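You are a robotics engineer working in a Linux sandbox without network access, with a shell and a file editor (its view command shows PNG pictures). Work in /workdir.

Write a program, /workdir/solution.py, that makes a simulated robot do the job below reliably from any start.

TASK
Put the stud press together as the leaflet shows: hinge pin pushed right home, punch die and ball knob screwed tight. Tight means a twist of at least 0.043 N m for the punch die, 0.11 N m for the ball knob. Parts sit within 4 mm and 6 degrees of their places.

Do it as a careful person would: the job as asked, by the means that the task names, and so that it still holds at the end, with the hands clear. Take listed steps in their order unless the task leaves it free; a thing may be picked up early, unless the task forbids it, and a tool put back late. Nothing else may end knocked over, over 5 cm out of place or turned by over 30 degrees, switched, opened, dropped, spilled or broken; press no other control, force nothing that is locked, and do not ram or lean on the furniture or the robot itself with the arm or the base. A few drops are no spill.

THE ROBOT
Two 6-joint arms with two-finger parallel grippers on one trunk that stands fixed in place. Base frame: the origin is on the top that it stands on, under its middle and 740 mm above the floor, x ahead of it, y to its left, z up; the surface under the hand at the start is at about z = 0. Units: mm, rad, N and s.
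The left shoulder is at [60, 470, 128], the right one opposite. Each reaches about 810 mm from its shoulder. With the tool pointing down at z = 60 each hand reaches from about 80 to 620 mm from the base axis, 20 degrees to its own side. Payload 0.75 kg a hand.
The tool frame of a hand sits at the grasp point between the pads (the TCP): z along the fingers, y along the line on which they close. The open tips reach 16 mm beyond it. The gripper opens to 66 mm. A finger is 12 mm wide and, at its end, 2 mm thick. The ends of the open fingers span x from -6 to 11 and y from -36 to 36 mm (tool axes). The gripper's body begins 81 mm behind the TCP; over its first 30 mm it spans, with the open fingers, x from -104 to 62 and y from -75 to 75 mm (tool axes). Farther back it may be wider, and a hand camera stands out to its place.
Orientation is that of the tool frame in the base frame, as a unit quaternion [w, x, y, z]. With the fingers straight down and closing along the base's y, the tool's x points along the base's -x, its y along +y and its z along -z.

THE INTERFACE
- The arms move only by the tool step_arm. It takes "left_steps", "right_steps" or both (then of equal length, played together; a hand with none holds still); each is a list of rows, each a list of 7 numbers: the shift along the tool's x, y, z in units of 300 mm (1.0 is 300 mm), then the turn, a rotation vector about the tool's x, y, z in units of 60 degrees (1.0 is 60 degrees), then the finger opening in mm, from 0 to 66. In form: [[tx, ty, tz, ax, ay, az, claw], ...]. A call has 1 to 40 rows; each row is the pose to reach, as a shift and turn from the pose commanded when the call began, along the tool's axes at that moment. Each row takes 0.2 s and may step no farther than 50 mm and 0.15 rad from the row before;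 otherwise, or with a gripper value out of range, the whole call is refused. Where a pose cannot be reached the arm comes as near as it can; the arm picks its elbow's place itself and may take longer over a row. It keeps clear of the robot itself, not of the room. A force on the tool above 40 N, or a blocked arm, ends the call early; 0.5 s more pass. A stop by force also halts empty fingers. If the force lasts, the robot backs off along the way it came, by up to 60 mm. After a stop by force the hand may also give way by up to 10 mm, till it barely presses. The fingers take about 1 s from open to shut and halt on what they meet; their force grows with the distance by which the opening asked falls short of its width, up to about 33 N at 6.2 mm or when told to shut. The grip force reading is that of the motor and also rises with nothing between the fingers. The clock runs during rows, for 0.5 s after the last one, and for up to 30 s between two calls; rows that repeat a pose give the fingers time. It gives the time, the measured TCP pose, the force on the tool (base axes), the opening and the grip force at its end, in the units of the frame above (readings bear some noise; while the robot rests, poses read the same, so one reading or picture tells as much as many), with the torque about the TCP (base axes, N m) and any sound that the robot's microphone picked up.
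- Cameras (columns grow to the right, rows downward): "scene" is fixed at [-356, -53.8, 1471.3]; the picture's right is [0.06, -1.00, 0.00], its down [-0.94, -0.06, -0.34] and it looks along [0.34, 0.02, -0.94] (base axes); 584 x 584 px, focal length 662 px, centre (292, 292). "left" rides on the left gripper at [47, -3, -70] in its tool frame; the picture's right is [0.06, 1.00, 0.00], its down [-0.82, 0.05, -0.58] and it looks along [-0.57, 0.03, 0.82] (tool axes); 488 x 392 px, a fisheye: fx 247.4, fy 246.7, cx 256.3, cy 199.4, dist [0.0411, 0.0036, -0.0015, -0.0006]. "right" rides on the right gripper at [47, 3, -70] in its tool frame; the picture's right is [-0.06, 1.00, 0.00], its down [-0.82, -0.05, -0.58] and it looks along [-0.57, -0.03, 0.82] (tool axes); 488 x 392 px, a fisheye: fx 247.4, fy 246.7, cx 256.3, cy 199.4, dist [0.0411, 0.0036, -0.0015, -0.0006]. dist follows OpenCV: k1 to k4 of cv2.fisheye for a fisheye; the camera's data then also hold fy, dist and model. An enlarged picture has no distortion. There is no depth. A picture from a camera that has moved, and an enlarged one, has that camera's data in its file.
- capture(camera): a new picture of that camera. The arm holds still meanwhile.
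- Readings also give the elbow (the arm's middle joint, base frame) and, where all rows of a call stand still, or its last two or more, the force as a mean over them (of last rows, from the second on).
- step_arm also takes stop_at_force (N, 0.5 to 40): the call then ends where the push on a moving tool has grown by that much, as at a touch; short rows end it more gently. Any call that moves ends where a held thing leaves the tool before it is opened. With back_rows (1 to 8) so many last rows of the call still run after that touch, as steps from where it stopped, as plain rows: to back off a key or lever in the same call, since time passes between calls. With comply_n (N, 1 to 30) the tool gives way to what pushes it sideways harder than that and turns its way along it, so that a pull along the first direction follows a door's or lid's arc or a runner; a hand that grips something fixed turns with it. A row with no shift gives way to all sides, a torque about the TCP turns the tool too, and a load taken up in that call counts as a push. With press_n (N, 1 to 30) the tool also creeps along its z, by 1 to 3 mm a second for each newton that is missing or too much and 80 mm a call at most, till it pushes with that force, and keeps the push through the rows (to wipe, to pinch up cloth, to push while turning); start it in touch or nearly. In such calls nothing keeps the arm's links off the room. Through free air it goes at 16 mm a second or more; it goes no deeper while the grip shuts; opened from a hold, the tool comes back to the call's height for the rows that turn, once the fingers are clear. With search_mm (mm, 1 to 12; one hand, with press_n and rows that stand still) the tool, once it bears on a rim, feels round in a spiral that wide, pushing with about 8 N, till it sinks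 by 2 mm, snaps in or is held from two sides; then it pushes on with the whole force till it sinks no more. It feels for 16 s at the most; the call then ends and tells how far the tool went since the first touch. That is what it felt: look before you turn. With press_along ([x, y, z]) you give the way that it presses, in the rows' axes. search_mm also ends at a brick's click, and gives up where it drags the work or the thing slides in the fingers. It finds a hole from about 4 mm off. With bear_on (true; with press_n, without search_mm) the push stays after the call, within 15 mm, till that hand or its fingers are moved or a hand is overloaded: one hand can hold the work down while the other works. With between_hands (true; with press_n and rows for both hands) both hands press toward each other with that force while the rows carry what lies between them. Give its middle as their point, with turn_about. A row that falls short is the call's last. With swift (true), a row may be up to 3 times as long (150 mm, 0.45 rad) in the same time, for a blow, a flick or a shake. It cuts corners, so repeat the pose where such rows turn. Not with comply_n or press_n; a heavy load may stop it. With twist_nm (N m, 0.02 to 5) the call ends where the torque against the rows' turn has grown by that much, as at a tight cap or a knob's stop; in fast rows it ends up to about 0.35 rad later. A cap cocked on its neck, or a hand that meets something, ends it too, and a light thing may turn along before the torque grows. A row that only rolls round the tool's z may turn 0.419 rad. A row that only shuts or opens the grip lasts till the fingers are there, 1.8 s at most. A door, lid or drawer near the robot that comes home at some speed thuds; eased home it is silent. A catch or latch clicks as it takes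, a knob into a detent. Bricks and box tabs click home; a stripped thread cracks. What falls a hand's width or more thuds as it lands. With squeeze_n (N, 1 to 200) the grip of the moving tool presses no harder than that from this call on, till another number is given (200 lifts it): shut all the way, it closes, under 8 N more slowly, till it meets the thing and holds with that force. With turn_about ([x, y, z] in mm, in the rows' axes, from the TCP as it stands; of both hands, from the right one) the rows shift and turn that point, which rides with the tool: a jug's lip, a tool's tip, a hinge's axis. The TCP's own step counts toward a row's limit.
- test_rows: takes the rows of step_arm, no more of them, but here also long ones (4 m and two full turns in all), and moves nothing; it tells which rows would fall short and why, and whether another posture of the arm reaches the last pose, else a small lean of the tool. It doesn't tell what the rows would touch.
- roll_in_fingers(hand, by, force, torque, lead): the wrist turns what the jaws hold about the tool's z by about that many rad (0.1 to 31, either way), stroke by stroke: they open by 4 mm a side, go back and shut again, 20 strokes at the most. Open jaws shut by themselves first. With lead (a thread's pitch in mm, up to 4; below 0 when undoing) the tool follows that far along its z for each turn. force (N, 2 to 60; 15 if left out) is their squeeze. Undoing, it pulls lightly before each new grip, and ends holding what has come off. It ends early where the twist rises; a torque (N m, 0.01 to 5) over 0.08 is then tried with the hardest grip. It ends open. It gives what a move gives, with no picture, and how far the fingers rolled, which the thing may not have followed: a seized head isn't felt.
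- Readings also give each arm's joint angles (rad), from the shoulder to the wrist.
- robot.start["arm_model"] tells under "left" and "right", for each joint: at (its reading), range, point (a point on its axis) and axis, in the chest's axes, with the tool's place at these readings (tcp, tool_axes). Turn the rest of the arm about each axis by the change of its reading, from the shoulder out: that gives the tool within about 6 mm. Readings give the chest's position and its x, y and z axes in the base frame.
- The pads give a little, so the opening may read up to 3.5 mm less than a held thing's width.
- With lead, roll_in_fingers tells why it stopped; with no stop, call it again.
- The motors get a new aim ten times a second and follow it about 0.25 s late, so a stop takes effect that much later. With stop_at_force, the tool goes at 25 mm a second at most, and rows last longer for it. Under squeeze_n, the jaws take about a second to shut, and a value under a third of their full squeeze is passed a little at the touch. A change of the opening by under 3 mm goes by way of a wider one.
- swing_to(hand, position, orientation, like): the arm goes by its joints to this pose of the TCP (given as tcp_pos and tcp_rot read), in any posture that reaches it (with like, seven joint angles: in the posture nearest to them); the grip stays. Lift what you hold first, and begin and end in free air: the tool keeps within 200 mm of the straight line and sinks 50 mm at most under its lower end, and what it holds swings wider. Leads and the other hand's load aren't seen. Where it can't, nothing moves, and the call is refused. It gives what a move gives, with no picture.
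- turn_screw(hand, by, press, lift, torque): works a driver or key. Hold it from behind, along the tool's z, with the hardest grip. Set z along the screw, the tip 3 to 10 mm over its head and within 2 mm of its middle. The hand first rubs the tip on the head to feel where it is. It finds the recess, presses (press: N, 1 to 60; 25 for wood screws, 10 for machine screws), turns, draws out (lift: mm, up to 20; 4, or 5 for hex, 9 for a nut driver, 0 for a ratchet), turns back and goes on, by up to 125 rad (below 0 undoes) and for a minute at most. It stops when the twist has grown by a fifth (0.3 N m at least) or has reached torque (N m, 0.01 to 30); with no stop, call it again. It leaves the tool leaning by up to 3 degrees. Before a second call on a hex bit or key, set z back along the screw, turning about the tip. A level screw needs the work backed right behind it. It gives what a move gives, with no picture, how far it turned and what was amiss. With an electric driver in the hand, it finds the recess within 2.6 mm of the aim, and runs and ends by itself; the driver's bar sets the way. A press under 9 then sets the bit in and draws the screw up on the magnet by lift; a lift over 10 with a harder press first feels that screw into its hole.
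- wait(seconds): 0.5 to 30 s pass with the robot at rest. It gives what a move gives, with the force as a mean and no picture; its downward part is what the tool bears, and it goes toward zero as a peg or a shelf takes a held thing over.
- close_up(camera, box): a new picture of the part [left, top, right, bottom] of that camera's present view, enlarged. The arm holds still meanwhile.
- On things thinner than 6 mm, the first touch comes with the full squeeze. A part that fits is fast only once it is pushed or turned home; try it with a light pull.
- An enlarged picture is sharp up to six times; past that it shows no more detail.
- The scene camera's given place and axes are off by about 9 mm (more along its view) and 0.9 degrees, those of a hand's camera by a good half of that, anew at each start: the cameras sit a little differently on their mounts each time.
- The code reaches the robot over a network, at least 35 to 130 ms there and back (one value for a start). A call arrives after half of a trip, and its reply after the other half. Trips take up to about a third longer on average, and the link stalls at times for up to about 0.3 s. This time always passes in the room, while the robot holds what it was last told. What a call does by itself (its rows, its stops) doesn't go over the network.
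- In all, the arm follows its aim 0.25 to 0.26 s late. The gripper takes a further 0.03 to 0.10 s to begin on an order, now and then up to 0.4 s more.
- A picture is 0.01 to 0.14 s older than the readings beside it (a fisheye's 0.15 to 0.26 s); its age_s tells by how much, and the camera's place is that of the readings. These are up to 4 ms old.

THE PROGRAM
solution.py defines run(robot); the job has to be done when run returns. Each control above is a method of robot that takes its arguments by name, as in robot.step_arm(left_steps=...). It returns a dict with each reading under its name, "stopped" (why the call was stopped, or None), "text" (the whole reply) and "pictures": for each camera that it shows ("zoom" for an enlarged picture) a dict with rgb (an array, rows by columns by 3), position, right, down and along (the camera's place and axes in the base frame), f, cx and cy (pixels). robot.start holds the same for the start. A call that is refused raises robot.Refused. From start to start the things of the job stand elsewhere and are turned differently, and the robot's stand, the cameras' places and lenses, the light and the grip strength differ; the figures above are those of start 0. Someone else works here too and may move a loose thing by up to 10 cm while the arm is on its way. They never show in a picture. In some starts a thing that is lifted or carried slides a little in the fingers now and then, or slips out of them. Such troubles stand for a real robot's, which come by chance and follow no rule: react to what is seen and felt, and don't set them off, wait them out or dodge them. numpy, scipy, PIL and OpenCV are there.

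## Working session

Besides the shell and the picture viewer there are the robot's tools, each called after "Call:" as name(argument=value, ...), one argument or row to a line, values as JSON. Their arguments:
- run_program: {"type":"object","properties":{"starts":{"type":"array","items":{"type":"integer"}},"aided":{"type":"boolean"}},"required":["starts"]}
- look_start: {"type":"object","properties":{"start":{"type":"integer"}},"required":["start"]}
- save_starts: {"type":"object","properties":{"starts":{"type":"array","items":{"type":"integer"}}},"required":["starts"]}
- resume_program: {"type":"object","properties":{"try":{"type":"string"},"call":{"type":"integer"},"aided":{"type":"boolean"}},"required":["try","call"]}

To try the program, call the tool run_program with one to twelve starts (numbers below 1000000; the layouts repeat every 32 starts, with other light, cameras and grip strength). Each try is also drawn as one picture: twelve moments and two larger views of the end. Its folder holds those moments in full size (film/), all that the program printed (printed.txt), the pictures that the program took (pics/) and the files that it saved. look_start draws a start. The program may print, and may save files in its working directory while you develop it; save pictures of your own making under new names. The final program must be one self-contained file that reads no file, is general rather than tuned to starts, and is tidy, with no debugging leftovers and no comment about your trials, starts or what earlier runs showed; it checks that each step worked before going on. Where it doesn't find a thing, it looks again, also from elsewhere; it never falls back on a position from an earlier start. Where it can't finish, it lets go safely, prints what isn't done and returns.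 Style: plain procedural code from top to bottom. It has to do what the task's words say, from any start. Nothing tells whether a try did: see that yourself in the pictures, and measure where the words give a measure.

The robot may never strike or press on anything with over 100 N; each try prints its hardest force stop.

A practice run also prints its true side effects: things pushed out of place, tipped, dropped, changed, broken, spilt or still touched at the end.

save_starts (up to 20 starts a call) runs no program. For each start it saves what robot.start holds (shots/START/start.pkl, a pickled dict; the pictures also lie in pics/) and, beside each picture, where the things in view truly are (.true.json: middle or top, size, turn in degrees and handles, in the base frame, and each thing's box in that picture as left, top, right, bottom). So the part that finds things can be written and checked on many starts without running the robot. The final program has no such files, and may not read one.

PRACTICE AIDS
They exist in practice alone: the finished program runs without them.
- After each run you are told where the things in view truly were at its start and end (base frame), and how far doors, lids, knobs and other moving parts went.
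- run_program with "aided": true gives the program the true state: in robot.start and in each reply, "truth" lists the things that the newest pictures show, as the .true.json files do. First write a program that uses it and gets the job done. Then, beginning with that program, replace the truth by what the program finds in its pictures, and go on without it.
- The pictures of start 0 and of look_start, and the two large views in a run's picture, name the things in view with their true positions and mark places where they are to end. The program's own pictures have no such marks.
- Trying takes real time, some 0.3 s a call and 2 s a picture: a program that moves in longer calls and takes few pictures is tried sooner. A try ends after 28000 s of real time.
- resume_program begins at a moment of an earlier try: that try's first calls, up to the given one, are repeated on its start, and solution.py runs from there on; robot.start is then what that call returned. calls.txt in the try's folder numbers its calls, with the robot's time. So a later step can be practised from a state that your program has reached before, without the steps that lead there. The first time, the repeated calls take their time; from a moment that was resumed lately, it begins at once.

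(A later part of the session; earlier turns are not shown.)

```bash
cd /workdir && cat src/i_hold.py
```

```text
# ---------------------------------------------------------------- taking and holding

def grasps_at(poses, width, shorts, rooms=(14,), price=0.0, askew=(0,)):
    """Ways to take a part where it is so wide, from tool poses in its axes.

    The TCP stays one of the `shorts` before the pose, and the fingers open by one of the `rooms` more than
    the width. The first of each is the best. Fingers that come in so many degrees `askew` turn the part square.
    """
    return [SimpleNamespace(pose=back(T @ turn(EX, angle * DEG), short), grip=inv(back(T, short)), width=width,
                            opening=min(width + room, 66), price=price + 5 * (short - shorts[0]) + 0.7 * (rooms[0] - room))
            for T in poses for short in shorts for room in rooms for angle in askew]


def across(height, leans):
    """Tool poses at that height on a round part's axis. A lean above 0 has the camera on its upper side."""
    return shift(0, 0, height) @ turn(EY, np.pi + np.asarray(leans) * DEG)


def endwise(height, asides=(0,), spins=(0,)):
    """Tool poses at that height on a round part's axis, with the fingers closing along that axis."""
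    return [standing(0, 0, height, spin * DEG) @ aimed(EX, side * EY) @ shift(aside - PAD_X, 0, 0)
            for side in (-1, 1) for spin in spins for aside in asides]


def flat_on(x, y, course, leans):
    """Tool poses across the lever where its bar runs so many degrees off its x, from either face and either way round."""
    return [standing(x, y, 0, (course + way) * DEG) @ turn(EX, face * DEG) @ turn(EY, lean * DEG)
            for face in (180, 0) for way in (0, 180) for lean in leans]


ALL_ROUND, SIDE_ON = np.arange(-165, 181, 15), np.array([60, 75, 90, 105, 120, -60, -75, -90, -105, -120])
OFF_MIDDLE = [(64, 0, 0), (116, 22, 30), (50, 0, 0)]

# For each part: the hand that puts it in and its squeeze (N), how far it may swivel between the pads,
# the gaps (mm along its way) at which that hand needs room, the grasps that suit its place,
# and others that serve to shift it first.
PARTS = {
    "cup": SimpleNamespace(
        hand="left", squeeze=200, swivel=0.03, gaps=(0, 22),
        fitting=grasps_at(across(25.3, [-50, -55]), 22, (11,)),
        shifting=grasps_at(across(22, ALL_ROUND), 22, (8, 10, 13), (14, 8))
        + grasps_at(endwise(14.4), 28.8, (9, 13), (14, 8), 20)),
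    "spring": SimpleNamespace(
        hand="left", squeeze=200, swivel=0.012, gaps=(0, 15),
        fitting=grasps_at(across(23, [-30, -45, 30, 45]), 22, (9,))
        + grasps_at(across(19, [-60, -75, 60, 75]), 22, (8,), price=4),
        shifting=grasps_at(across(15, ALL_ROUND), 22, (7, 9, 13), (14, 8))
        + grasps_at(endwise(15), 30, (8, 13), (14, 8), 20)),
    "ram": SimpleNamespace(
        hand="left", squeeze=200, swivel=0.1, gaps=(0, 45, 95),
        fitting=grasps_at(across(91.7, [-30, -45, 30, 45]), 27, (9,), (17,))
        + grasps_at(across(91.7, [-60, 60]), 27, (8,), (17,), 4),
        shifting=grasps_at(across(91.7, [0, -30, 30, -45, 45, -60, 60]), 27, (8,))
        + grasps_at(across(58, SIDE_ON), 16, (7, 9, 12), (14, 8))
        + grasps_at([*across(14, [135, -135]), *across(40, SIDE_ON), *across(76, SIDE_ON)], 16, (8, 12), price=8)),
    "punch": SimpleNamespace(
        hand="left", squeeze=20, swivel=0.03, gaps=(0, 14),
        fitting=grasps_at(across(18, [100, 105, 110]), 15, (9, 10.5, 12)),
        shifting=grasps_at(across(16, ALL_ROUND), 15, (10, 11.5, 13.5), (14, 9))
        + grasps_at(endwise(15.3, (-3, 0, 3)), 29.7, (10, 12), (14, 8), 30)),
    "lever": SimpleNamespace(
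        hand="right", squeeze=200, swivel=0.1, gaps=(0, 28),
        fitting=grasps_at(flat_on(95, 10, 30, [0]), 20, (5, 8, 12), (16,)),
        shifting=grasps_at(flat_on(95, 10, 30, [0]), 20, (5, 8, 12), (16,))
        + grasps_at(flat_on(95, 10, 30, [-45, -25, 25, 45]), 20, (8, 12), (16, 9), 20)
        + grasps_at([T for at in OFF_MIDDLE for T in flat_on(*at, [-45, -25, 0, 25, 45])], 19, (8, 12), price=25)
        + grasps_at([T for at in [(95, 10, 30), *OFF_MIDDLE] for T in flat_on(*at, [0])], 19, (7, 11), (16,), 30, (-22, 22))),
    "pin": SimpleNamespace(
        hand="left", squeeze=200, swivel=0.1, gaps=(8, 45),
        fitting=grasps_at(across(48, [75, 82, 90, 97, 105, 112]), 15.7, (6, 8, 9.5, 11), (13, 8)),
        shifting=grasps_at(across(47, SIDE_ON), 15.7, (7, 9.5, 11), (13, 8))
        + grasps_at([*across(12, SIDE_ON), *across(25, SIDE_ON)], 7.8, (10, 12), price=12)
        + grasps_at(endwise(47.4, (-3, 3), (0, 5)), 17.6, (19,), (12,), 18)),
    "knob": SimpleNamespace(
        hand="right", squeeze=24, swivel=0.002, gaps=(0, 30),
        fitting=grasps_at(across(0, [0]), 32, (3,), (18, 11)),
        shifting=grasps_at(across(0, ALL_ROUND), 32, (3, 9), (18, 10))),
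}


def spins_of(name):
    """The turns about its own axis that leave a part as it is."""
    return np.eye(4)[None] if name == "lever" else SPINS


def drawn_back(name, gaps):
    """The shifts, in a part's axes, back along the way by which it goes to its place."""
    return shift(0, gaps, 0) if name == "lever" else shift(0, 0, gaps)


def approach(tools):
    """Each tool pose with the poses that lead up to it."""
    return np.stack([tools, back(tools, 20), back(tools, 45)], 1)


def sunk_by(name, T):
    """How deep a part at T seems to lie in what is under it, up to 4 mm."""
    edges, rises = MODELS[name]["edges"], np.arange(0, 4.5, 0.5)
    edges = edges[np.abs(edges[:, 3:6] @ T[2, :3]) < 0.7]
    edges = edges[np.argsort(apply(T, edges[:, :3])[:, 2] - edges[:, 12])[:len(edges) // 2]]
    edges = edges[::len(edges) // 60 + 1]
    gaps = distance_to(obstacles([name], False), apply(moved(T, z=rises), edges[:, :3]).reshape(-1, 3), 20)
    return rises[np.argmin(np.sum(gaps.reshape(len(rises), -1) < edges[:, 12] - 0.2, 1))]


def rate_grasp(hand, name, T, grasp, skip=(), need=0.5):
    """The cost of taking a part at T in this way, and the best tool pose for it.

    Where a part seems sunk into what it lies on, the hand will seem so too.
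    """
    tools = T @ spins_of(name) @ grasp.pose
    ways = approach(moved(tools, z=sunk_by(name, T)))
    cost = rate_poses(hand, ways, obstacles([name, *skip]), grasp.opening, want=8, need=need)
    return cost.min() + grasp.price, tools[cost.argmin()]


def rate_place(hand, name, grip, width, gaps):
    """For each spin of a part held so: the tool poses at those gaps from its place, and their cost."""
    tools = place_of(name) @ spins_of(name)[:, None] @ drawn_back(name, np.array(gaps)) @ inv(grip)
    inside = {"ram": "spring", "punch": "ram", "knob": "lever"}.get(name)
    return tools, rate_poses(hand, tools, surroundings(hand, [name, inside]), width + 8, want=9, need=-2)


def wrong_face(name, grasp):
    """Tells whether a grasp has the lever from the face that the pin has to come from."""
    return name == "lever" and grasp.pose[2, 2] > 0


def choose_grasp(name, T):
    """The best way to take a part at T so that it can be put in its place: cost, tool pose and grasp."""
    part, best = PARTS[name], (np.inf, None, None)
    for grasp in sorted(part.fitting, key=lambda grasp: grasp.price):
        cost, tool = rate_grasp(part.hand, name, T, grasp) if grasp.price < best[0] else (np.inf, None)
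        if cost < best[0] and not wrong_face(name, grasp):
            cost += rate_place(part.hand, name, grasp.grip, grasp.width, part.gaps)[1].min()
        if cost < best[0]:
            best = cost, tool, grasp
    return best


def reach_in(hand, tool):
    """Brings the open fingers from just before a tool pose to it."""
    slide(hand, back(tool, 8), 10)
    settle(hand, back(tool, 8), 1.2, 3)
    slide(hand, tool, 4)
    settle(hand, tool, 1.0, 3)


def last_look(hand, name, tool, opening):
    """Stops just before a tool pose at a part, and corrects it by where the hand's own camera sees the part."""
    model, T = MODELS[name], world[name]
    travel(hand, back(tool, 45), opening=opening)
    settle(hand, back(tool, 45), 2.5, 2)
    view = zoom(hand, apply(T, model["middle"]), model["radius"] + 12)
    shifts = grid(7, 1, facing(camera_pose(view), T[:3, 3]))
    seen, share = home_in(name, [view], [T], shifts, np.diag([2.5, 2.5, 1.2, 0.004, 0.004, 0.03]) ** 2, slack=0.3)
    if share < (0.3 if name in mounted else 0.45):
        raise Setback(f"the {name} is not where it was")
    return seen @ inv(T) @ tool, seen


def take(hand, name, tool, grasp):
    """Takes a part at about this tool pose."""
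    tool, world[name] = last_look(hand, name, tool, grasp.opening)
    close_on(hand, name, tool, grasp)


def close_on(hand, name, tool, grasp):
    """Reaches in from just before a tool pose and closes the fingers on a part."""
    arm = arms[hand]
    arm.way_out, arm.wide = back(tool, 45), grasp.opening
    reach_in(hand, tool)
    miss = offset(np.eye(4), inv(tool_pose(hand)) @ tool)
    drive(hand, [], 0, rest=1, squeeze_n=PARTS[name].squeeze)
    if not -6 < arm.gap - grasp.width < 2.5:
        raise Setback(f"the fingers missed the {name}")
    arm.origin = world.pop(name)
    arm.grip = arm.sure_grip = nudge(np.eye(4), miss * (1, 0, 1, 0, 1, 0)) @ grasp.grip
    arm.held, arm.width, arm.way_out = name, arm.gap, None


def held_pose(hand):
    return tool_pose(hand) @ arms[hand].grip


def open_up(hand):
    """Takes the strain off the arm and opens the fingers."""
    arm = arms[hand]
    relax(hand)
    if arm.held:
        world[arm.held], arm.held = held_pose(hand), None
    arm.way_out = back(tool_pose(hand), 40)
    set_fingers(hand, arm.wide)


def withdraw(hand):
    """Goes back to where the hand was last in free air."""
    arm = arms[hand]
    way_out, arm.way_out = arm.way_out, None
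    if way_out is not None:
        slide(hand, way_out, 4 if arm.held else 8)


def let_go(hand):
    open_up(hand)
    withdraw(hand)


def anchored(views, name, askew=0.003):
    """The cameras' poses as the edges of a known thing in the views tell them, and how far off each may be."""
    T, doubt, cameras, slacks = world[name], np.diag([2.0] * 3 + [askew] * 3) ** 2, [], []
    for view in views:
        camera = camera_pose(view)
        aim = apply(camera, pixel_rays(view, np.array(view["rgb"].shape[1::-1]) / 2))
        seen, share = home_in(name, [view], [T], grid(4, 0.8, facing(camera, aim)), doubt, slack=0.01)
        sure = share > (0.3 if name == "lever" else 0.36) and norm((seen - T)[:3, 3]) < 3.8 + 1.7 * (share > 0.7)
        cameras.append(T @ inv(seen) @ camera if sure else camera)
        slacks.append(0.15 if sure else 1.5)
    return cameras, slacks


def anchors_for(name, views):
    """The cameras, anchored on the thing that a part goes on. Where that is the lever, notes how it has swung."""
    if name != "knob":
        return anchored(views, "frame")
    place = place_of("lever")
    T, share = home_in("lever", views, place @ SWAYS, grid(6, 1.3, place @ STUD), np.diag([1.0] * 3 + [0.03] * 3) ** 2)
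    if share > 0.3:
        world["lever"] = T
    return anchored(views, "lever")


def gauge(hand, views, swivel=None):
    """Measures in the views where the held part is, against the thing that it goes on. Returns the anchored cameras.

    One view leaves much in doubt, so it is always weighed against the last grip that was known for sure.
    Near the spring, whose coils look like its tip, the ram keeps the height that was measured before.
    """
    arm, tool = arms[hand], tool_pose(hand)
    anchors, swivel = anchors_for(arm.held, views), swivel or PARTS[arm.held].swivel
    axes = carry(tool[:3, :3] @ (arm.sure_grip[:3, 3] - 6 * EZ)) @ np.kron(np.eye(2), tool[:3, :3])
    free = np.array([1, 1, 0.1 if arm.held == "ram" and held_pose(hand)[2, 3] < HEAD_TOP + 42 else 1, 1, 1, 1])
    doubt = axes @ np.diag([2.2, 1.3, 1.7, 0.002, swivel, 0.004]) ** 2 @ axes.T * np.outer(free, free)
    pivot, fits = tool @ shift(0, 0, 8), []
    for span, steps in ((4, (0, -1, 1)), (14, (0, -1, 1, -2, 2, -3.2, 3.2, -5, 5))):
        turns = turn(EY, 0.7 * swivel * np.array(steps if swivel > 0.01 else [0]))
        guesses = pivot @ turns @ inv(pivot) @ tool @ arm.sure_grip
        shifts = grid(span, 1.3, tool @ SIDEWAYS, (-3.9, -2.6, -1.3, 0, 1.3, 2.6, 3.9) if arm.held == "knob" else (-1.3, 0, 1.3))
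        fits.append(home_in(arm.held, views, guesses, shifts * free[:3], doubt * (span / 4) ** 2, *anchors))
        if fits[0][1] > 0.75:
            break
    T, share = fits[-1] if fits[-1][1] > fits[0][1] + 0.1 else fits[0]
    if share < 0.25:
        raise Setback(f"the {arm.held} cannot be made out in the fingers")
    arm.grip = inv(tool) @ T
    arm.sure_grip = arm.grip if len(views) > 1 else arm.sure_grip
    return anchors
```

```bash
cd /workdir && cat src/k_fetch.py src/j_frame.py
```

```text
# ---------------------------------------------------------------- fetching the parts

# From how high, in degrees, some parts are best seen at their places.
VIEW_RISE = {"spring": (35, 55), "punch": (5, 30)}

# Where the lever may pass from hand to hand, and how the left hand then holds it.
MEETINGS = pose(p=[(260, -130, 330), (220, -170, 310), (290, -90, 340)])
EDGE_GRASPS = grasps_at([aimed(EY, side * EX, (54, 0, 0)) for side in (-1, 1)], 10, (0,), (24,))


def off_place(name, T):
    """How far a part at T is from its place: sideways, along its way there, and in tilt."""
    T = inv(place_of(name)) @ T
    if name == "lever":
        return norm(T[[0, 2], 3]), T[1, 3], norm(rotvec(T))
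    return norm(T[:2, 3]), T[2, 3], np.arccos(np.clip(T[2, 2], -1, 1))


def in_place(name, short=2.5):
    """Tells whether a part was last seen at its place, or at most so far short of it."""
    aside, gap, tilt = off_place(name, world[name]) if name in world else (np.inf,) * 3
    return aside < {"spring": 4, "pin": 4, "knob": 7}.get(name, 2.5) and -3.5 < gap < short and tilt < 6 * DEG


def inspect(name, T):
    """Looks closely for a part at its place or on its way in near T. Notes its pose, and tells whether it was there."""
    hand = PARTS[name].hand
    park(other(hand))
    views = two_views(hand, name, place_of(name), 25, VIEW_RISE.get(name, (15, 60)))
    anchors, place, gap = anchors_for(name, views), place_of(name), np.clip(off_place(name, T)[1], 0, 40)
    span, gap, tilt = (8, max(gap, 9), 0.002) if name == "knob" else (4, gap, 0.03)
    doubt, shifts = np.diag([2.5] * 3 + [tilt] * 3) ** 2, grid(span, 1.3, place, (-1, 0, 1) if name == "pin" else range(-3, 4))
    sways = SWAYS if name == "lever" else SWAYS[:1]
    fits = [home_in(name, views, place @ drawn_back(name, start) @ sways, shifts, doubt, *anchors)
            for start in (np.arange(0, gap + 7, 2.5) if name == "pin" else np.arange(0, gap + 4, 6))]
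    T, share = max(fits, key=lambda fit: fit[1])
    if share > min(SURE[name], 0.5):
        world[name] = T
    return share > min(SURE[name], 0.5)


def locate(name):
    """Makes sure where a part is, and searches for it if it has gone."""
    T = world[name] if name in world else mislaid[name]
    aside, gap, _ = off_place(name, T)
    if aside < 20 and -15 < gap < max(PARTS[name].gaps) + 15 and inspect(name, T):
        return
    edges = MODELS[name]["edges"]
    resting_there = np.min(distance_to(obstacles([name], False), apply(T, edges[:, :3]), 30) - edges[:, 12]) < 7
    if not (resting_there and any(look_closely(name, T) for _ in range(2))):
        forget(name)
        seek(nearer_hand(T[:3, 3]), [name], T[:3, 3] * (1, 1, 0), anyhow=True)


def free_spots(name, hand, avoid):
    """Spots on the table with room round them, within reach of this hand and of the part's own."""
    spots = np.stack(np.meshgrid(np.arange(0, 400, 15), np.arange(-400, 400, 15), 10.0), -1).reshape(-1, 3)
    room = distance_to(obstacles([name, "table"]), spots, 200)
    if len(avoid):
        room = np.minimum(room, norm(spots[:, None] - avoid[::7]).min(1))
    room -= min(MODELS[name]["radius"], 90)
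    cost = 30 * ramp(room, 70, 0) ** 2
    for side in (hand, PARTS[name].hand):
        far = norm(spots[:, :2] - SHOULDER[side][:2])
        cost += 30 * ramp(far, 420, 680) ** 2 + 20 * ramp(far, 290, 150)
    chosen = []
    for i in np.argsort(cost):
        if room[i] > 15 and len(chosen) < 4 and all(norm(spots[i] - spots[k]) > 70 for k in chosen):
            chosen.append(i)
    return spots[chosen] * (1, 1, 0), cost[chosen]


def stations(name, hand, avoid=()):
    """Poses in which a part can be put down, and how hard it is to take it from each for its place."""
    yaws = turn(EZ, np.arange(0, 360, 45) * DEG)
    if name == "knob":
        rests = [(np.eye(4), 0)] + [(T @ turn(EY, tilt * DEG), tilt) for tilt in (20, 45, 90) for T in yaws[::2]]
        rests = [(moved(T, z=16), price) for T, price in rests]
    elif name in ("lever", "pin"):
        rests = [(T @ rest, 0) for rest in RESTS[name][0][:1] + FALLEN[name][:1] for T in yaws]
    else:
        rests = [(T @ FALLEN[name][0], 10) for T in yaws] + [(RESTS[name][0][0], 0)] * (name != "cup")
    found = [(moved(T, *spot_), price + 0.3 * cost) for spot_, cost in zip(*free_spots(name, hand, avoid)) for T, price in rests]
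    if name == "punch" and "ram" in mounted:
        found.append((world["ram"] @ shift(0, 0, 95.8) @ RESTS[name][0][0], -5))
    part = PARTS[name]
    usual = [grasp for grasp in part.fitting if grasp.opening == part.fitting[0].opening][::-2][:6]
    taking = [min(rate_grasp(part.hand, name, T, grasp)[0] for grasp in usual) for T, _ in found]
    return np.array([T for T, _ in found]), np.array([price for _, price in found]) + np.minimum(taking, 90)


def rate_stations(hand, name, grip, opening, places, prices):
    """The tool poses that put a part, held so, down at one of the stations, and the cost of each."""
    solids = surroundings(hand, [name, other(hand)])
    for count, rise in ((14, 0), (14, 3.5), (14, 7), (60, 3.5)):
        best = np.argsort(prices)[:count]
        tools = moved(places[best, None] @ spins_of(name) @ inv(grip), z=rise).reshape(-1, 4, 4)
        ways = np.stack([tools, moved(tools, z=25), back(tools, 40)], 1)
        cost = rate_poses(hand, ways, solids, opening, want=8, need=-1.5)
        if np.isfinite(cost).any():
            break
    return tools, cost + 5 * rise + np.repeat(prices[best], len(spins_of(name)))


def put_down(hand, places, prices):
    """Sets the held part down at the best of the stations."""
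    arm = arms[hand]
    tools, cost = rate_stations(hand, arm.held, arm.grip, arm.wide, places, prices)
    tool = tools[go_to_best(hand, moved(tools, z=25), cost)]
    arm.way_out = moved(tool, z=25)
    slide(hand, moved(tool, z=8), 6)
    settle(hand, moved(tool, z=8), 1.2, 3)
    if tool[2, 3] > 150:
        gauge(hand, [zoom(hand, held_pose(hand)[:3, 3] - 20 * EZ, 45)], 0.005)
        tool = moved(tool_pose(hand), *(places[np.argmax(places[:, 2, 3])] - held_pose(hand))[:3, 3])
        settle(hand, moved(tool, z=5), 1.0, 3)
        arm.wide = max(arm.wide, arm.width + 15)
    for _ in range(2):
        slide(hand, moved(tool, z=-1.5), 2)
        if tool_pose(hand)[2, 3] < tool[2, 3] + 1.2:
            break
    let_go(hand)


def lift(hand):
    """Lifts the held part clear; a pin that sticks in the frame is drawn out along its axis."""
    sticks = arms[hand].held == "pin" and off_place("pin", held_pose(hand))[0] < 5
    slide(hand, moved(tool_pose(hand), *32 * (place_of("pin")[:3, 2] if sticks else EZ)), 5)


def restage(name, avoid=(), need=0.5):
    """Shifts a part to where it is easier to take, out of the way of the points to avoid. Tells whether it could."""
    T, plans = world[name], []
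    for hand in HANDS:
        picks = [(*rate_grasp(hand, name, T, grasp, need=need), grasp) for grasp in PARTS[name].shifting]
        picks = sorted([pick for pick in picks if np.isfinite(pick[0])], key=lambda pick: pick[0])[:12]
        if picks:
            places, prices = stations(name, hand, avoid)
            for cost, tool, grasp in picks:
                cost += rate_stations(hand, name, grasp.grip, grasp.opening, places, prices)[1].min()
                plans.append((cost + link.dice.uniform(0, 3), hand, tool, grasp, places, prices))
    cost, hand, tool, grasp, places, prices = min(plans, key=lambda plan_: plan_[0], default=[np.inf] * 6)
    if np.isfinite(cost):
        park(other(hand))
        take(hand, name, tool, grasp)
        lift(hand)
        put_down(hand, places, prices)
        locate(name)
    return np.isfinite(cost)


def make_room(name, avoid=np.zeros((0, 3))):
    """Shifts the nearest loose neighbour of a part that the fingers cannot get at.

    Where that would not help, the fingertips wedge their way in beside the part.
    """
    T = world[name]
    hemmed = any(np.isfinite(rate_grasp(hand, name, T, grasp, LOOSE)[0]) for grasp in PARTS[name].shifting for hand in HANDS)
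    for apart, neighbour in sorted((norm((world[near] - T)[:2, 3]), near) for near in LOOSE
                                   if near in world and near not in mounted + [name]):
        if hemmed and apart < 160:
            locate(neighbour)
            if restage(neighbour, np.vstack([avoid, T[:3, 3] * (1, 1, 0) + grid(90, 6)])):
                return
    if not restage(name, avoid, -3):
        raise Setback(f"there is no way to take the {name}")


def stage(name):
    """Sees to it that a part, just located, lies where it can be taken for its place. Returns tool pose and grasp."""
    for limit in [42, 55] * (name != "lever") + [np.inf] * 3:
        cost, tool, grasp = choose_grasp(name, world[name])
        if cost < limit:
            return tool, grasp
        if not restage(name):
            if np.isfinite(cost):
                return tool, grasp
            make_room(name)
    raise Setback(f"the {name} could not be laid ready")


def pass_lever(giver, grasps, look):
    """Holds the lever out level, and lets the other hand take it by the handiest of the grasps."""
    taker, arm = other(giver), arms[giver]
    park(taker)
    poses = (MEETINGS[:, None, None] @ SPINS[:, None] @ turn(EX, [0, np.pi]) @ shift(-87, -16, 0)).reshape(-1, 4, 4)
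    costs = np.array([rate_poses(taker, approach(poses @ grasp.pose), obstacles(), grasp.opening) for grasp in grasps])
    tools = poses @ inv(arm.grip)
    best = go_to_best(giver, tools, costs.min(0) + rate_poses(giver, tools[:, None], obstacles(), load=load_of(giver)))
    settle(giver, tools[best], 2, 3)
    grasp, world["lever"] = grasps[costs[:, best].argmin()], held_pose(giver)
    tool = world["lever"] @ grasp.pose
    if look:
        take(taker, "lever", tool, grasp)
    else:
        travel(taker, back(tool, 45), opening=grasp.opening)
        close_on(taker, "lever", tool, grasp)
    arm.held, arms[taker].origin = None, arm.origin
    let_go(giver)


def turn_lever_over():
    """The left hand takes the lever from the right by its edge, and gives it back with its other face up."""
    grasps = [grasp for grasp in PARTS["lever"].fitting if not wrong_face("lever", grasp) and not grasp.price]
    grasp = min(grasps, key=lambda way: rate_place("right", "lever", way.grip, way.width, (0, 28))[1].min())
    pass_lever("right", EDGE_GRASPS, False)
    pass_lever("left", [grasp], True)
    park("left")


def fetch(name):
    """Takes up a part that has just been located, so that it can be put in its place. Tells in which hand."""
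    hand = PARTS[name].hand
    tool, grasp = stage(name)
    park(other(hand))
    take(hand, name, tool, grasp)
    lift(hand)
    if wrong_face(name, grasp):
        turn_lever_over()
    return hand


def clear_hands():
    """Backs both hands out of the work, puts down what they hold and parks them."""
    for hand, arm in arms.items():
        if not arm.held:
            set_fingers(hand, max(arm.opening, arm.wide))
        withdraw(hand)
    for hand in sorted(HANDS, key=lambda side: bool(arms[side].held)):
        if arms[hand].held:
            places, prices = stations(arms[hand].held, hand)
            origin = arms[hand].origin
            if arms[hand].held != "knob" and off_place(arms[hand].held, origin)[0] > 25:
                places, prices = np.array([origin, *places]), np.append(prices.min(initial=50) - 1, prices)
            put_down(hand, places, prices)
        park(hand)


# ---------------------------------------------------------------- setting the frame to rights

# The frame is too heavy to lift. It is slid to where both hands reach all of it, and turned about its pivot.
WORK_YAW, WORK_SPOT = -50 * DEG, np.array([180.0, 15.0, 0.0])
PIVOT = shift(-48, 0, 0)
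SPANNER_PLAY = 51 * DEG
LOOSE = ("ram", "punch", "pin", "knob")

# Points, in the frame's axes, that need 31 mm of room while the knob is screwed on and the pin is pushed home.
HAND_WAYS = np.vstack([apply(PLACES["knob"] @ SPINS, (84, 0, 128)), HINGE + (0, 280, 45)])


def footprint(yaws):
    """Points on the rim of the frame's foot, from its pivot, at each of the yaws."""
    rim = FRAME_OUTLINE["edges"][:, :3]
    return apply(turn(EZ, yaws) @ inv(PIVOT), rim[rim[:, 2] < 5][::3] * (1, 1, 0) + 6 * EZ).reshape(-1, 3)


def stand_cost(spot_, yaw):
    """How badly it suits the work if the frame's pivot stands on that spot, at that yaw."""
    stand = standing(*spot_, yaw) @ inv(PIVOT)
    room = distance_to(placed(MODELS["leaflet"]["solids"], world["leaflet"]), apply(stand, HAND_WAYS), 60).min()
    cost = 8 * (norm(spot_ - WORK_SPOT) / 40) ** 2 + 6 * (wrap(yaw - WORK_YAW) / (6 * DEG)) ** 2
    return cost + 70 * ramp(room, 48, 14) ** 2 + 60 * ramp(norm((stand[:3, 3] - SHOULDER["right"])[:2]), 485, 525) ** 2


def plan_frame():
    """Where the frame's pivot should go, by what angle to turn it there, and the loose parts in the way."""
    here, yaw = (world["frame"] @ PIVOT)[:3, 3], azimuth(world["frame"][:3, 0])
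    loose = [name for name in LOOSE if name in world]
    fixed = obstacles(["frame", "table", *loose])
    short, plans = wrap(WORK_YAW - yaw), []
    ways = [0] * int(abs(short) < 8 * DEG) + [short, short - 4 * DEG, short - 2 * np.pi * np.sign(short)]
    for angle in [angle for angle in ways if not 0 < abs(angle) < 3 * DEG]:
        swept = footprint(yaw + np.linspace(0, angle, int(abs(angle) / 0.15) + 2))
        for spot_ in [here, *(spot_ for spot_ in WORK_SPOT + grid(50, 10) if norm(spot_ - here) > 12)]:
            way = [footprint(yaw) + here + (spot_ - here) * share for share in (0.3, 0.6)]
            points = np.vstack([swept + spot_] + way)
            cost = stand_cost(spot_, yaw + angle) + 60 * ramp(distance_to(fixed, swept + spot_, 25).min(), 22, -8) ** 2
            cost += 1.5 * abs(angle) + 7 * (angle != 0) + 0.05 * norm(spot_ - here) + 9 * (spot_ is not here)
            blocking = [name for name in loose
                        if distance_to(placed(MODELS[name]["solids"], world[name]), points, 20).min() < 16]
            plans.append((cost + 12 * len(blocking) * (angle != 0 or spot_ is not here), spot_, angle, blocking, points))
    return min(plans, key=lambda plan_: plan_[0])[1:]


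def refind_frame(hand, guess):
    """Finds the frame again near the guess, after it has moved."""
    guesses = guess @ PIVOT @ turn(EZ, np.arange(-32, 33, 8) * DEG) @ inv(PIVOT)
    for _ in range(3):
        world["frame"] = guess
        go_to_best(hand, *viewpoints(hand, apply(guess, (-40, 0, 100)), (260, 320), (25, 55)), rest=2)
        del world["frame"]
        if search_frame(snap(hand), guesses, 40):
            return
    find_frame(hand)


def turn_frame(angle):
    """Turns the frame on the spot, with the open fingers as a spanner across its arm."""
    pivot = world["frame"] @ PIVOT
    hand = nearer_hand(pivot[:3, 3])
    roll = angle + np.sign(angle) * SPANNER_PLAY
    tools = pivot @ shift(0, 0, 147) @ turn(EZ, np.array([0, np.pi])) @ turn(EX, np.pi)
    ends = rough_joints(hand, tools)[:, 5, None] - [0, roll]
    tool = tools[go_to_best(hand, back(tools, 45), np.abs(ends).max(1), opening=66)]
    settle(hand, back(tool, 45), 2, 3)
    slide(hand, tool, 10)
    for part in np.linspace(0, roll, int(abs(roll) / 0.9) + 2)[1:]:
        sunk = tool[2, 3] + tool_pose(hand, arms[hand].goal)[2, 3] - tool_pose(hand)[2, 3]
        slide(hand, moved(tool, z=max(sunk - tool[2, 3], -10)) @ turn(EZ, -part), 15, lean=True)
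    slide(hand, tool_pose(hand) @ turn(EZ, np.sign(angle) * (SPANNER_PLAY - 0.05)), 15)
    guess = standing(*tool_pose(hand)[:2, 3], 0, azimuth(pivot[:3, 0]) + angle) @ inv(PIVOT)
    slide(hand, back(tool_pose(hand), 45), 10)
    refind_frame(hand, guess)
    park(hand)


def drag_frame(way):
    """Slides the frame by its anvil, low enough not to tip it."""
    tools = (world["frame"] @ SPINS[:, None] @ back(across(27, [-45, -55]), 9)).reshape(-1, 4, 4)
    costs = {}
    for hand in HANDS:
        costs[hand] = rate_poses(hand, approach(tools), surroundings(hand), 56, want=8, need=0.5)
        costs[hand] += rate_poses(hand, approach(moved(tools, *way)), surroundings(hand, ["frame"]), 56, need=3)
        costs[hand] += 0.2 * np.abs(tools[:, :3, 1] @ way)
    hand = min(HANDS, key=lambda side: costs[side].min())
    tool = tools[go_to_best(hand, back(tools, 45), costs[hand], opening=56)]
    arms[hand].wide, arms[hand].way_out = 56, back(tool, 45)
    settle(hand, back(tool, 45), 2.5, 2)
    reach_in(hand, tool)
    drive(hand, [], 0, rest=1, squeeze_n=200)
    start, force = tool_pose(hand), 10.0
    for _ in range(12):
        here = tool_pose(hand)
        left = way - (here - start)[:3, 3] * (1, 1, 0)
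        if norm(left) < 6 or force > 30 or arms[hand].gap < 30:
            break
        ahead = moved(start, *way - left + unit(left) * min(norm(left) - 3, 10))
        aim = pushing(hand, ahead, force * unit(left) + 4 * EZ, here[:3, 3])
        if drive(hand, np.linspace(arms[hand].goal, aim, 7)[1:], lean=True)["stopped"]:
            break
        force += 2.5 * (norm((tool_pose(hand) - here)[:3, 3]) < 5)
    gone = (tool_pose(hand) - start)[:3, 3] * (1, 1, 0)
    guess = moved(world["frame"] @ turn(EZ, 0.0075 * gone @ world["frame"][:3, 1]), *gone)
    let_go(hand)
    refind_frame(hand, guess)
    park(hand)


def can_take(name, frame):
    """Tells whether a loose part could be taken, if the frame stood so and the other parts were gone."""
    stand, world["frame"] = world["frame"], frame
    ways = [(hand, grasp) for grasp in PARTS[name].shifting for hand in HANDS]
    possible = any(rate_grasp(hand, name, world[name], grasp, LOOSE)[0] < 45 for hand, grasp in ways)
    world["frame"] = stand
    return possible


def set_frame():
    """Brings the frame to its working stand, after shifting the loose parts that it would hit or hem in."""
    passed = np.zeros((0, 3))
    for _ in range(10):
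        spot_, angle, blocking, swept = plan_frame()
        way = spot_ - (world["frame"] @ PIVOT)[:3, 3]
        if not way.any() and not angle:
            break
        stand = standing(*spot_, azimuth(world["frame"][:3, 0]) + angle) @ inv(PIVOT)
        blocking += [name for name in LOOSE if name in world and not can_take(name, stand) and can_take(name, world["frame"])]
        if blocking:
            locate(blocking[0])
            if not restage(blocking[0], swept):
                make_room(blocking[0], swept)
            park_both()
            continue
        passed = np.vstack([passed, swept])
        if way.any():
            drag_frame(way)
        else:
            turn_frame(np.clip(angle, -1.8, 1.8))
    for hand in HANDS[::-1]:
        study_frame(hand, 1)
        park(hand)
    for name in ("die tray", "lever tray"):
        if distance_to(placed(MODELS[name]["solids"], world[name]), passed, 20).min(initial=20) < 14:
            look_closely(name, world[name])
```

```bash
cd /workdir && ls runs | tail -15; ls runs/053_start18/fits | sed -n 1,200p | tr '\n' ' '; grep -n "" runs/053_start18/log.txt | sed -n 60,175p | cut -c1-210
```

```text
052_start96
052_start98
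052_start99
053_start16
053_start17
053_start18
053_start19
053_start20
053_start21
053_start22
053_start23
053_start24
053_start25
053_start26
053_start27
0039_cup.jpg 0039_pin.jpg 0039_punch.jpg 0039_ram.jpg 0039_spring.jpg 0041_cup.jpg 0041_pin.jpg 0041_punch.jpg 0041_ram.jpg 0041_spring.jpg 0043_cup.jpg 0043_pin.jpg 0043_ram.jpg 0043_spring.jpg 0046_knob.jpg 0135_lever tray.jpg 0137_lever tray.jpg 0140_cup.jpg 0142_cup.jpg 0144_cup.jpg 0155_cup.jpg 0155_frame.jpg 0156_cup.jpg 0156_frame.jpg 0169_cup.jpg 0169_frame.jpg 0171_cup.jpg 0171_frame.jpg 0173_spring.jpg 0175_spring.jpg 0178_spring.jpg 0188_frame.jpg 0188_spring.jpg 0189_frame.jpg 0189_spring.jpg 0201_frame.jpg 0201_spring.jpg 0204_frame.jpg 0204_spring.jpg 0206_ram.jpg 0208_ram.jpg 0211_ram.jpg 0222_frame.jpg 0222_ram.jpg 0222_spring.jpg 0223_frame.jpg 0223_ram.jpg 0223_spring.jpg 0229_frame.jpg 0229_ram.jpg 0229_spring.jpg 0230_frame.jpg 0230_ram.jpg 0230_spring.jpg 0240_frame.jpg 0240_ram.jpg 0241_frame.jpg 0241_ram.jpg 0249_frame.jpg 0249_ram.jpg 0250_frame.jpg 0250_ram.jpg 0256_frame.jpg 0256_ram.jpg 0257_frame.jpg 0257_ram.jpg 0274_frame.jpg 0274_ram.jpg 0276_frame.jpg 0276_ram.jpg 0278_punch.jpg 0280_punch.jpg 0282_punch.jpg 0294_frame.jpg 0294_punch.jpg 0301_punch.jpg 0304_punch.jpg 0308_punch.jpg 0320_frame.jpg 0320_punch.jpg 0321_frame.jpg 0321_punch.jpg 0327_frame.jpg 0327_punch.jpg 0328_frame.jpg 0328_punch.jpg 0334_frame.jpg 0334_punch.jpg 0335_frame.jpg 0335_punch.jpg 0342_ram.jpg 0349_frame.jpg 0349_ram.jpg 0437_frame.jpg 0437_punch.jpg 0439_frame.jpg 0439_punch.jpg 0441_punch.jpg 0443_punch.jpg 0445_punch.jpg 0447_punch.jpg 0450_lever.jpg 0450_punch.jpg 0452_punch.jpg 0454_knob.jpg 0454_punch.jpg 0457_punch.jpg 0459_punch.jpg 0462_punch.jpg 0465_punch.jpg 0467_punch.jpg 0474_punch.jpg 0476_punch.jpg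 0478_punch.jpg 0492_frame.jpg 0492_punch.jpg 0501_punch.jpg 0503_punch.jpg 0505_punch.jpg 0516_frame.jpg 0516_punch.jpg 0517_frame.jpg 0517_punch.jpg 0523_ram.jpg 0527_frame.jpg 0527_ram.jpg 0586_frame.jpg 0586_punch.jpg 0588_frame.jpg 0588_punch.jpg 0591_lever.jpg 0593_lever.jpg 0595_lever.jpg 0597_lever.jpg 0599_lever.jpg 0601_lever.jpg 0605_lever.jpg 0607_lever.jpg 0610_pin.jpg 0612_pin.jpg 0614_pin.jpg 0631_pin.jpg 0633_pin.jpg 0638_lever.jpg 0653_frame.jpg 0653_lever.jpg 0655_frame.jpg 0655_lever.jpg 0662_pin.jpg 0671_frame.jpg 0671_lever.jpg 0677_frame.jpg 0677_lever.jpg 0684_frame.jpg 0684_pin.jpg 0686_frame.jpg 0686_pin.jpg 0694_frame.jpg 0694_pin.jpg 0700_frame.jpg 0700_pin.jpg 0706_frame.jpg 0706_pin.jpg 0712_frame.jpg 0712_pin.jpg 0732_frame.jpg 0732_lever.jpg 0735_frame.jpg 0735_lever.jpg 0738_frame.jpg 0738_pin.jpg 0740_frame.jpg 0740_pin.jpg 0748_frame.jpg 0748_pin.jpg 0751_frame.jpg 0751_pin.jpg 0754_knob.jpg 0757_knob.jpg 0760_knob.jpg 0768_knob.jpg 0771_knob.jpg 0776_knob.jpg 0795_knob.jpg 0797_knob.jpg 0799_knob.jpg 0811_knob.jpg 0815_knob.jpg 0815_lever.jpg 0817_knob.jpg 0817_lever.jpg 0823_knob.jpg 0823_lever.jpg 0825_knob.jpg 0825_lever.jpg 0827_knob.jpg 0827_lever.jpg 0829_knob.jpg 0829_lever.jpg 0906_knob.jpg 60:[137 352s]  look_closely ['lever tray', False, [[169.1, -148.2, 8.1], 'z', [0.0, 0.0, 1.0], '', 'TRUE [161.0, -190.0, 9.0] in frame [102.1, -129.9, 9.0] yaw -94.0 tilt 0']]
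61:[137 352s] CHECKPOINT frame call 137 real 529 cpu 61
62:[137 352s] >> locate cup
63:[142 362s]       fit cup [140, 142] 0.96 moved [-0.6, -0.1, -0.1, 0.0, 0.1, -1.2]
64:[142 362s]  look_closely ['cup', True, [[144.4, 311.7, 45.8], 'z', [0.0, -0.0, 1.0], '', 'TRUE [145.0, 308.0, 46.0] in frame [-300.2, 164.1, 46.0] yaw -96.0 tilt 0']]
65:[142 362s] >> fit_cup
66:[142 362s]  choose_grasp ['cup', 23.25, [0.0, 36, 'tool z', [-0.6, -0.5, -0.6]]]
67:[142 362s]  >> take left cup
68:[144 369s]        fit cup [144] 0.94 moved [1.3, 1.0, -4.0, 0.1, -0.3, -0.3]
69:[151 377s]  take [20.5, 32.8]
70:[152 379s]  >> bring left 24
71:[154 388s]  >> thread_in left 15 [6] [[201.7, -25.7, 43.1], 38]
72:[156 388s]        fit frame [155] 0.69 moved [0.8, -0.2, 0.3, 0.0, 0.0, -0.1]
73:[156 388s]        fit frame [156] 0.66 moved [-0.3, -0.1, 0.9, -0.0, 0.0, 0.0]
74:[156 388s]   anchors_for ['cup', [0.15, 0.15], '']
75:[156 388s]        fit cup [155, 156] 0.75 moved [-2.1, -1.2, 2.4, -1.1, 2.1, 0.0]
76:[156 388s]        fit cup [155, 156] 0.76 moved [-2.3, -1.3, 2.5, -1.3, 2.5, 0.1]
77:[156 388s]   gauge cup aside 1.3 gap 24.4 tilt 1.9 lag [-0.5 -0.7  2. ] fingers 20.3
78:[160 393s]   hover cup aside 0.2 gap 19.7 tilt 0.3 lag [-0.1 -0.1 -0.9] fingers 20.3
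79:[161 394s]   probe [True, 'cup aside 0.7 gap 11.9 tilt 0.6 lag [-0.4  0.1 -2.9] fingers 20.3']
80:[161 394s]  thread_in cup aside 0.7 gap 11.9 tilt 0.6 lag [-0.4  0.1 -2.9] fingers 20.3
81:[163 397s]  feed cup aside 0.2 gap 0.0 tilt 0.1 lag [-0.1 -0.2 -0.5] fingers 20.3
82:[163 397s]  >> let_go left
83:[166 401s]  >> locate cup
84:[171 411s]        fit frame [169] 0.82 moved [0.4, -0.8, 0.2, -0.1, -0.2, -0.0]
85:[171 411s]        fit frame [171] 0.83 moved [0.5, 1.1, 0.0, 0.2, 0.1, 0.1]
86:[171 411s]   anchors_for ['cup', [0.15, 0.15], '']
87:[171 411s]        fit cup [169, 171] 0.88 moved [0.1, 0.2, -0.3, -0.4, -0.3, -0.3]
88:[171 411s]   inspect ['cup', True, [[201.8, -25.4, 34.4], 'z', [-0.01, 0.01, 1.0], 'aside 0.2 gap -0.3 tilt 0.5', 'TRUE [200.0, -29.0, 35.0] in frame [-0.8, -0.1, 35.0] yaw -100.0 tilt 0']]
89:[171 411s] CHECKPOINT cup call 171 real 595 cpu 66
90:[171 411s] >> locate spring
91:[175 418s]       fit spring [173, 175] 0.71 moved [-0.8, 7.0, -1.1, -0.0, 0.2, -3.0]
92:[175 418s]  look_closely ['spring', True, [[138.7, 248.3, 60.0], 'z', [0.0, 0.0, 1.0], '', 'TRUE [139.0, 246.0, 61.0] in frame [-255.1, 121.2, 61.0] yaw -96.0 tilt 0']]
93:[175 418s] >> fit_spring
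94:[175 418s]  choose_grasp ['spring', 0.76, [0.0, 36, 'tool z', [-0.1, 0.5, -0.9]]]
95:[175 418s]  >> take left spring
96:[178 422s]        fit spring [178] 0.73 moved [0.7, 1.4, -1.1, 0.0, -0.0, 0.2]
97:[184 429s]  take [22.1, 32.5]
98:[185 431s]  >> bring left 18
99:[189 441s]       fit frame [188] 0.7 moved [-0.3, 0.5, 3.3, -0.1, 0.0, -0.1]
100:[189 441s]       fit frame [189] 0.55 moved [-0.5, -1.4, 0.8, -0.2, 0.2, 0.0]
101:[189 441s]  anchors_for ['spring', [0.15, 0.15], '']
102:[189 441s]       fit spring [188, 189] 0.6 moved [-0.4, -0.0, 2.8, 0.7, 0.7, 0.0]
103:[189 441s]       fit spring [188, 189] 0.63 moved [-1.4, 1.6, 0.6, 4.0, 3.5, 0.2]
104:[189 441s]  gauge spring aside 2.2 gap 20.9 tilt 0.9 lag [ 0.3  1.7 -0.1] fingers 22.1
105:[194 448s]  hover spring aside 1.7 gap 6.7 tilt 0.4 lag [ 1.6 -0.6 -0.7] fingers 22.1
106:[195 449s]  >> let_go left
107:[198 453s]  >> locate spring
108:[204 471s]        fit frame [201] 0.76 moved [0.8, 1.6, 1.7, 0.0, 0.2, 0.0]
109:[204 471s]        fit frame [204] 0.61 moved [-0.0, 0.8, 0.2, 0.1, 0.2, 0.0]
110:[204 471s]   anchors_for ['spring', [0.15, 0.15], '']
111:[204 471s]        fit spring [201, 204] 0.71 moved [-0.6, -1.6, -0.5, -0.3, -1.1, -0.1]
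112:[204 471s]   inspect ['spring', True, [[200.8, -27.2, 164.2], 'z', [-0.02, 0.0, 1.0], 'aside 1.7 gap -0.5 tilt 1.2', 'TRUE [199.0, -31.0, 165.0] in frame [0.2, -2.1, 165.0] yaw 105.0 tilt 0']]
113:[204 471s] CHECKPOINT spring call 204 real 653 cpu 70
114:[204 471s] >> locate ram
115:[208 480s]       fit ram [206, 208] 0.86 moved [0.5, 7.6, -0.0, -0.1, 0.3, 1.7]
116:[208 480s]  look_closely ['ram', True, [[71.5, 358.2, 53.7], 'z', [0.0, 0.0, 1.0], '', 'TRUE [72.0, 356.0, 54.0] in frame [-383.0, 136.1, 54.0] yaw 18.0 tilt 0']]
117:[208 480s] >> fit_ram
118:[208 480s]  choose_grasp ['ram', 0.87, [0.0, 44, 'tool z', [-0.0, 0.5, -0.9]]]
119:[208 480s]  >> take left ram
120:[211 484s]        fit ram [211] 0.96 moved [0.2, 1.6, -3.7, -0.1, -0.0, -0.1]
121:[218 493s]  take [26.0, 32.8]
122:[219 495s]  >> bring left 108
123:[221 507s]  >> thread_in left 87.7 [4.5, 9] [[201.7, -25.7, 193.7], 50]
124:[223 507s]        fit frame [222] 0.68 moved [-0.3, 0.4, 0.7, -0.1, 0.1, 0.0]
125:[223 507s]        fit frame [223] 0.74 moved [-0.9, -0.5, 0.2, -0.2, 0.3, 0.0]
126:[223 507s]   anchors_for ['ram', [0.15, 0.15], '']
127:[223 507s]        fit ram [222, 223] 0.63 moved [6.1, -9.5, 1.3, -6.4, -5.2, -0.1]
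128:[223 507s]        fit ram [222, 223] 0.9 moved [3.5, 0.1, 2.2, -0.5, -3.7, -1.8]
129:[223 507s]   gauge ram aside 1.2 gap 107.3 tilt 3.5 lag [0.9 1.9 2.9] fingers 26.0
130:[223 507s]        fit spring [222, 223] 0.69 moved [-0.9, -3.3, -0.0, -0.0, -0.0, -0.0]
131:[228 514s]   hover ram aside 2.5 gap 90.6 tilt 0.3 lag [-0.3 -1.1  1.2] fingers 26.0
132:[230 514s]        fit frame [229] 0.87 moved [-0.1, 0.6, 1.3, -0.0, 0.2, 0.0]
133:[230 514s]        fit frame [230] 0.73 moved [-0.9, -0.2, -0.0, -0.2, 0.2, 0.1]
134:[230 514s]   anchors_for ['ram', [0.15, 0.15], '']
135:[230 514s]        fit ram [229, 230] 0.85 moved [-0.0, 0.4, -0.1, 0.0, -0.3, -0.2]
136:[230 514s]   gauge ram aside 2.1 gap 90.5 tilt 0.4 lag [-0.3 -1.1  1.2] fingers 26.0
137:[230 514s]        fit spring [229, 230] 0.68 moved [0.5, -0.4, 0.3, -0.1, -0.1, -0.1]
138:[235 520s]   hover ram aside 3.1 gap 91.5 tilt 0.2 lag [-0.1 -0.7  0.2] fingers 26.0
139:[237 522s]   probe [True, 'ram aside 3.7 gap 79.3 tilt 0.2 lag [ 0.2 -0.2 -0.6] fingers 26.0']
140:[237 522s]  thread_in ram aside 3.7 gap 79.3 tilt 0.2 lag [ 0.2 -0.2 -0.6] fingers 26.0
141:[239 526s]  >> thread_in left 57.7 [4.5, 9] [[201.7, -25.7, 169.7], 50]
142:[241 526s]        fit frame [240] 0.85 moved [0.2, 0.7, 1.5, -0.1, 0.2, 0.0]
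143:[241 526s]        fit frame [241] 0.8 moved [-0.8, -0.6, 0.3, -0.1, 0.2, -0.0]
144:[241 526s]   anchors_for ['ram', [0.15, 0.15], '']
145:[241 526s]        fit ram [240, 241] 0.87 moved [0.2, -1.0, -0.3, -0.3, -0.2, 0.0]
146:[241 526s]   gauge ram aside 2.1 gap 63.2 tilt 0.6 lag [-1.  -0.5  0.5] fingers 26.0
147:[246 531s]   hover ram aside 1.6 gap 60.0 tilt 0.2 lag [ 1.  -0.7  1.7] fingers 26.0
148:[247 532s]   probe [False, 'ram aside 1.2 gap 57.6 tilt 0.7 lag [ 0.1  0.3 -4.4] fingers 26.0']
149:[250 534s]        fit frame [249] 0.82 moved [0.2, -0.1, 2.3, -0.1, 0.1, 0.0]
150:[250 534s]        fit frame [250] 0.77 moved [-0.9, -0.8, 0.0, -0.2, 0.2, -0.0]
151:[250 534s]   anchors_for ['ram', [0.15, 0.15], '']
152:[250 534s]        fit ram [249, 250] 0.85 moved [-1.0, 1.9, -0.2, 0.8, 0.7, -0.0]
153:[250 534s]   gauge ram aside 3.3 gap 63.7 tilt 0.7 lag [ 1.8 -0.1 -1.2] fingers 26.0
154:[255 539s]   hover ram aside 1.4 gap 62.1 tilt 0.4 lag [-0.5  0.7 -0.6] fingers 26.0
155:[257 539s]        fit frame [256] 0.88 moved [-0.1, 0.0, 2.2, -0.1, 0.1, 0.0]
156:[257 539s]        fit frame [257] 0.77 moved [-0.6, -0.9, 0.1, -0.2, 0.2, -0.0]
157:[257 539s]   anchors_for ['ram', [0.15, 0.15], '']
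158:[257 539s]        fit ram [256, 257] 0.92 moved [0.4, -0.5, -0.4, -0.3, -0.1, 0.0]
159:[257 539s]   gauge ram aside 1.8 gap 61.8 tilt 0.6 lag [-0.5  0.7 -0.6] fingers 26.0
160:[262 545s]   hover ram aside 1.0 gap 61.4 tilt 0.1 lag [-0.9 -0.2  0.3] fingers 26.0
161:[264 548s]   probe [True, 'ram aside 1.7 gap 50.3 tilt 0.4 lag [-0.6  0.8 -1.6] fingers 26.0']
162:[264 548s]  thread_in ram aside 1.7 gap 50.3 tilt 0.4 lag [-0.6  0.8 -1.6] fingers 26.0
163:[268 554s]  feed ram aside 0.9 gap -0.0 tilt 0.3 lag [-0.7  0.9  1. ] fingers 26.0
164:[268 554s]  >> let_go left
165:[271 558s]  >> locate ram
166:[276 572s]        fit frame [274] 0.86 moved [0.8, 0.6, 1.3, -0.0, 0.2, -0.0]
167:[276 572s]        fit frame [276] 0.72 moved [0.8, 2.2, 0.1, -0.1, -0.0, 0.1]
168:[276 572s]   anchors_for ['ram', [0.15, 0.15], '']
169:[276 572s]        fit ram [274, 276] 0.83 moved [0.3, -1.6, -0.3, -1.0, -0.1, 0.1]
170:[276 572s]   inspect ['ram', True, [[201.9, -26.4, 139.7], 'z', [-0.0, 0.02, 1.0], 'aside 1.6 gap -0.3 tilt 1.0', 'TRUE [201.0, -30.0, 140.0] in frame [0.6, 0.1, 140.0] yaw -130.0 tilt 0']]
171:[276 572s] CHECKPOINT ram call 276 real 770 cpu 77
172:[276 572s] >> locate punch
173:[280 581s]       fit punch [278, 280] 0.84 moved [0.4, 0.6, -0.6, -0.1, 0.1, -0.1]
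174:[280 581s]  look_closely ['punch', True, [[109.3, 156.5, 14.6], 'z', [-0.0, -0.0, -1.0], '', 'TRUE [108.0, 154.0, 15.0] in frame [-201.6, 40.1, 15.0] yaw -28.0 tilt 0']]
175:[280 581s] >> fit_punch
```

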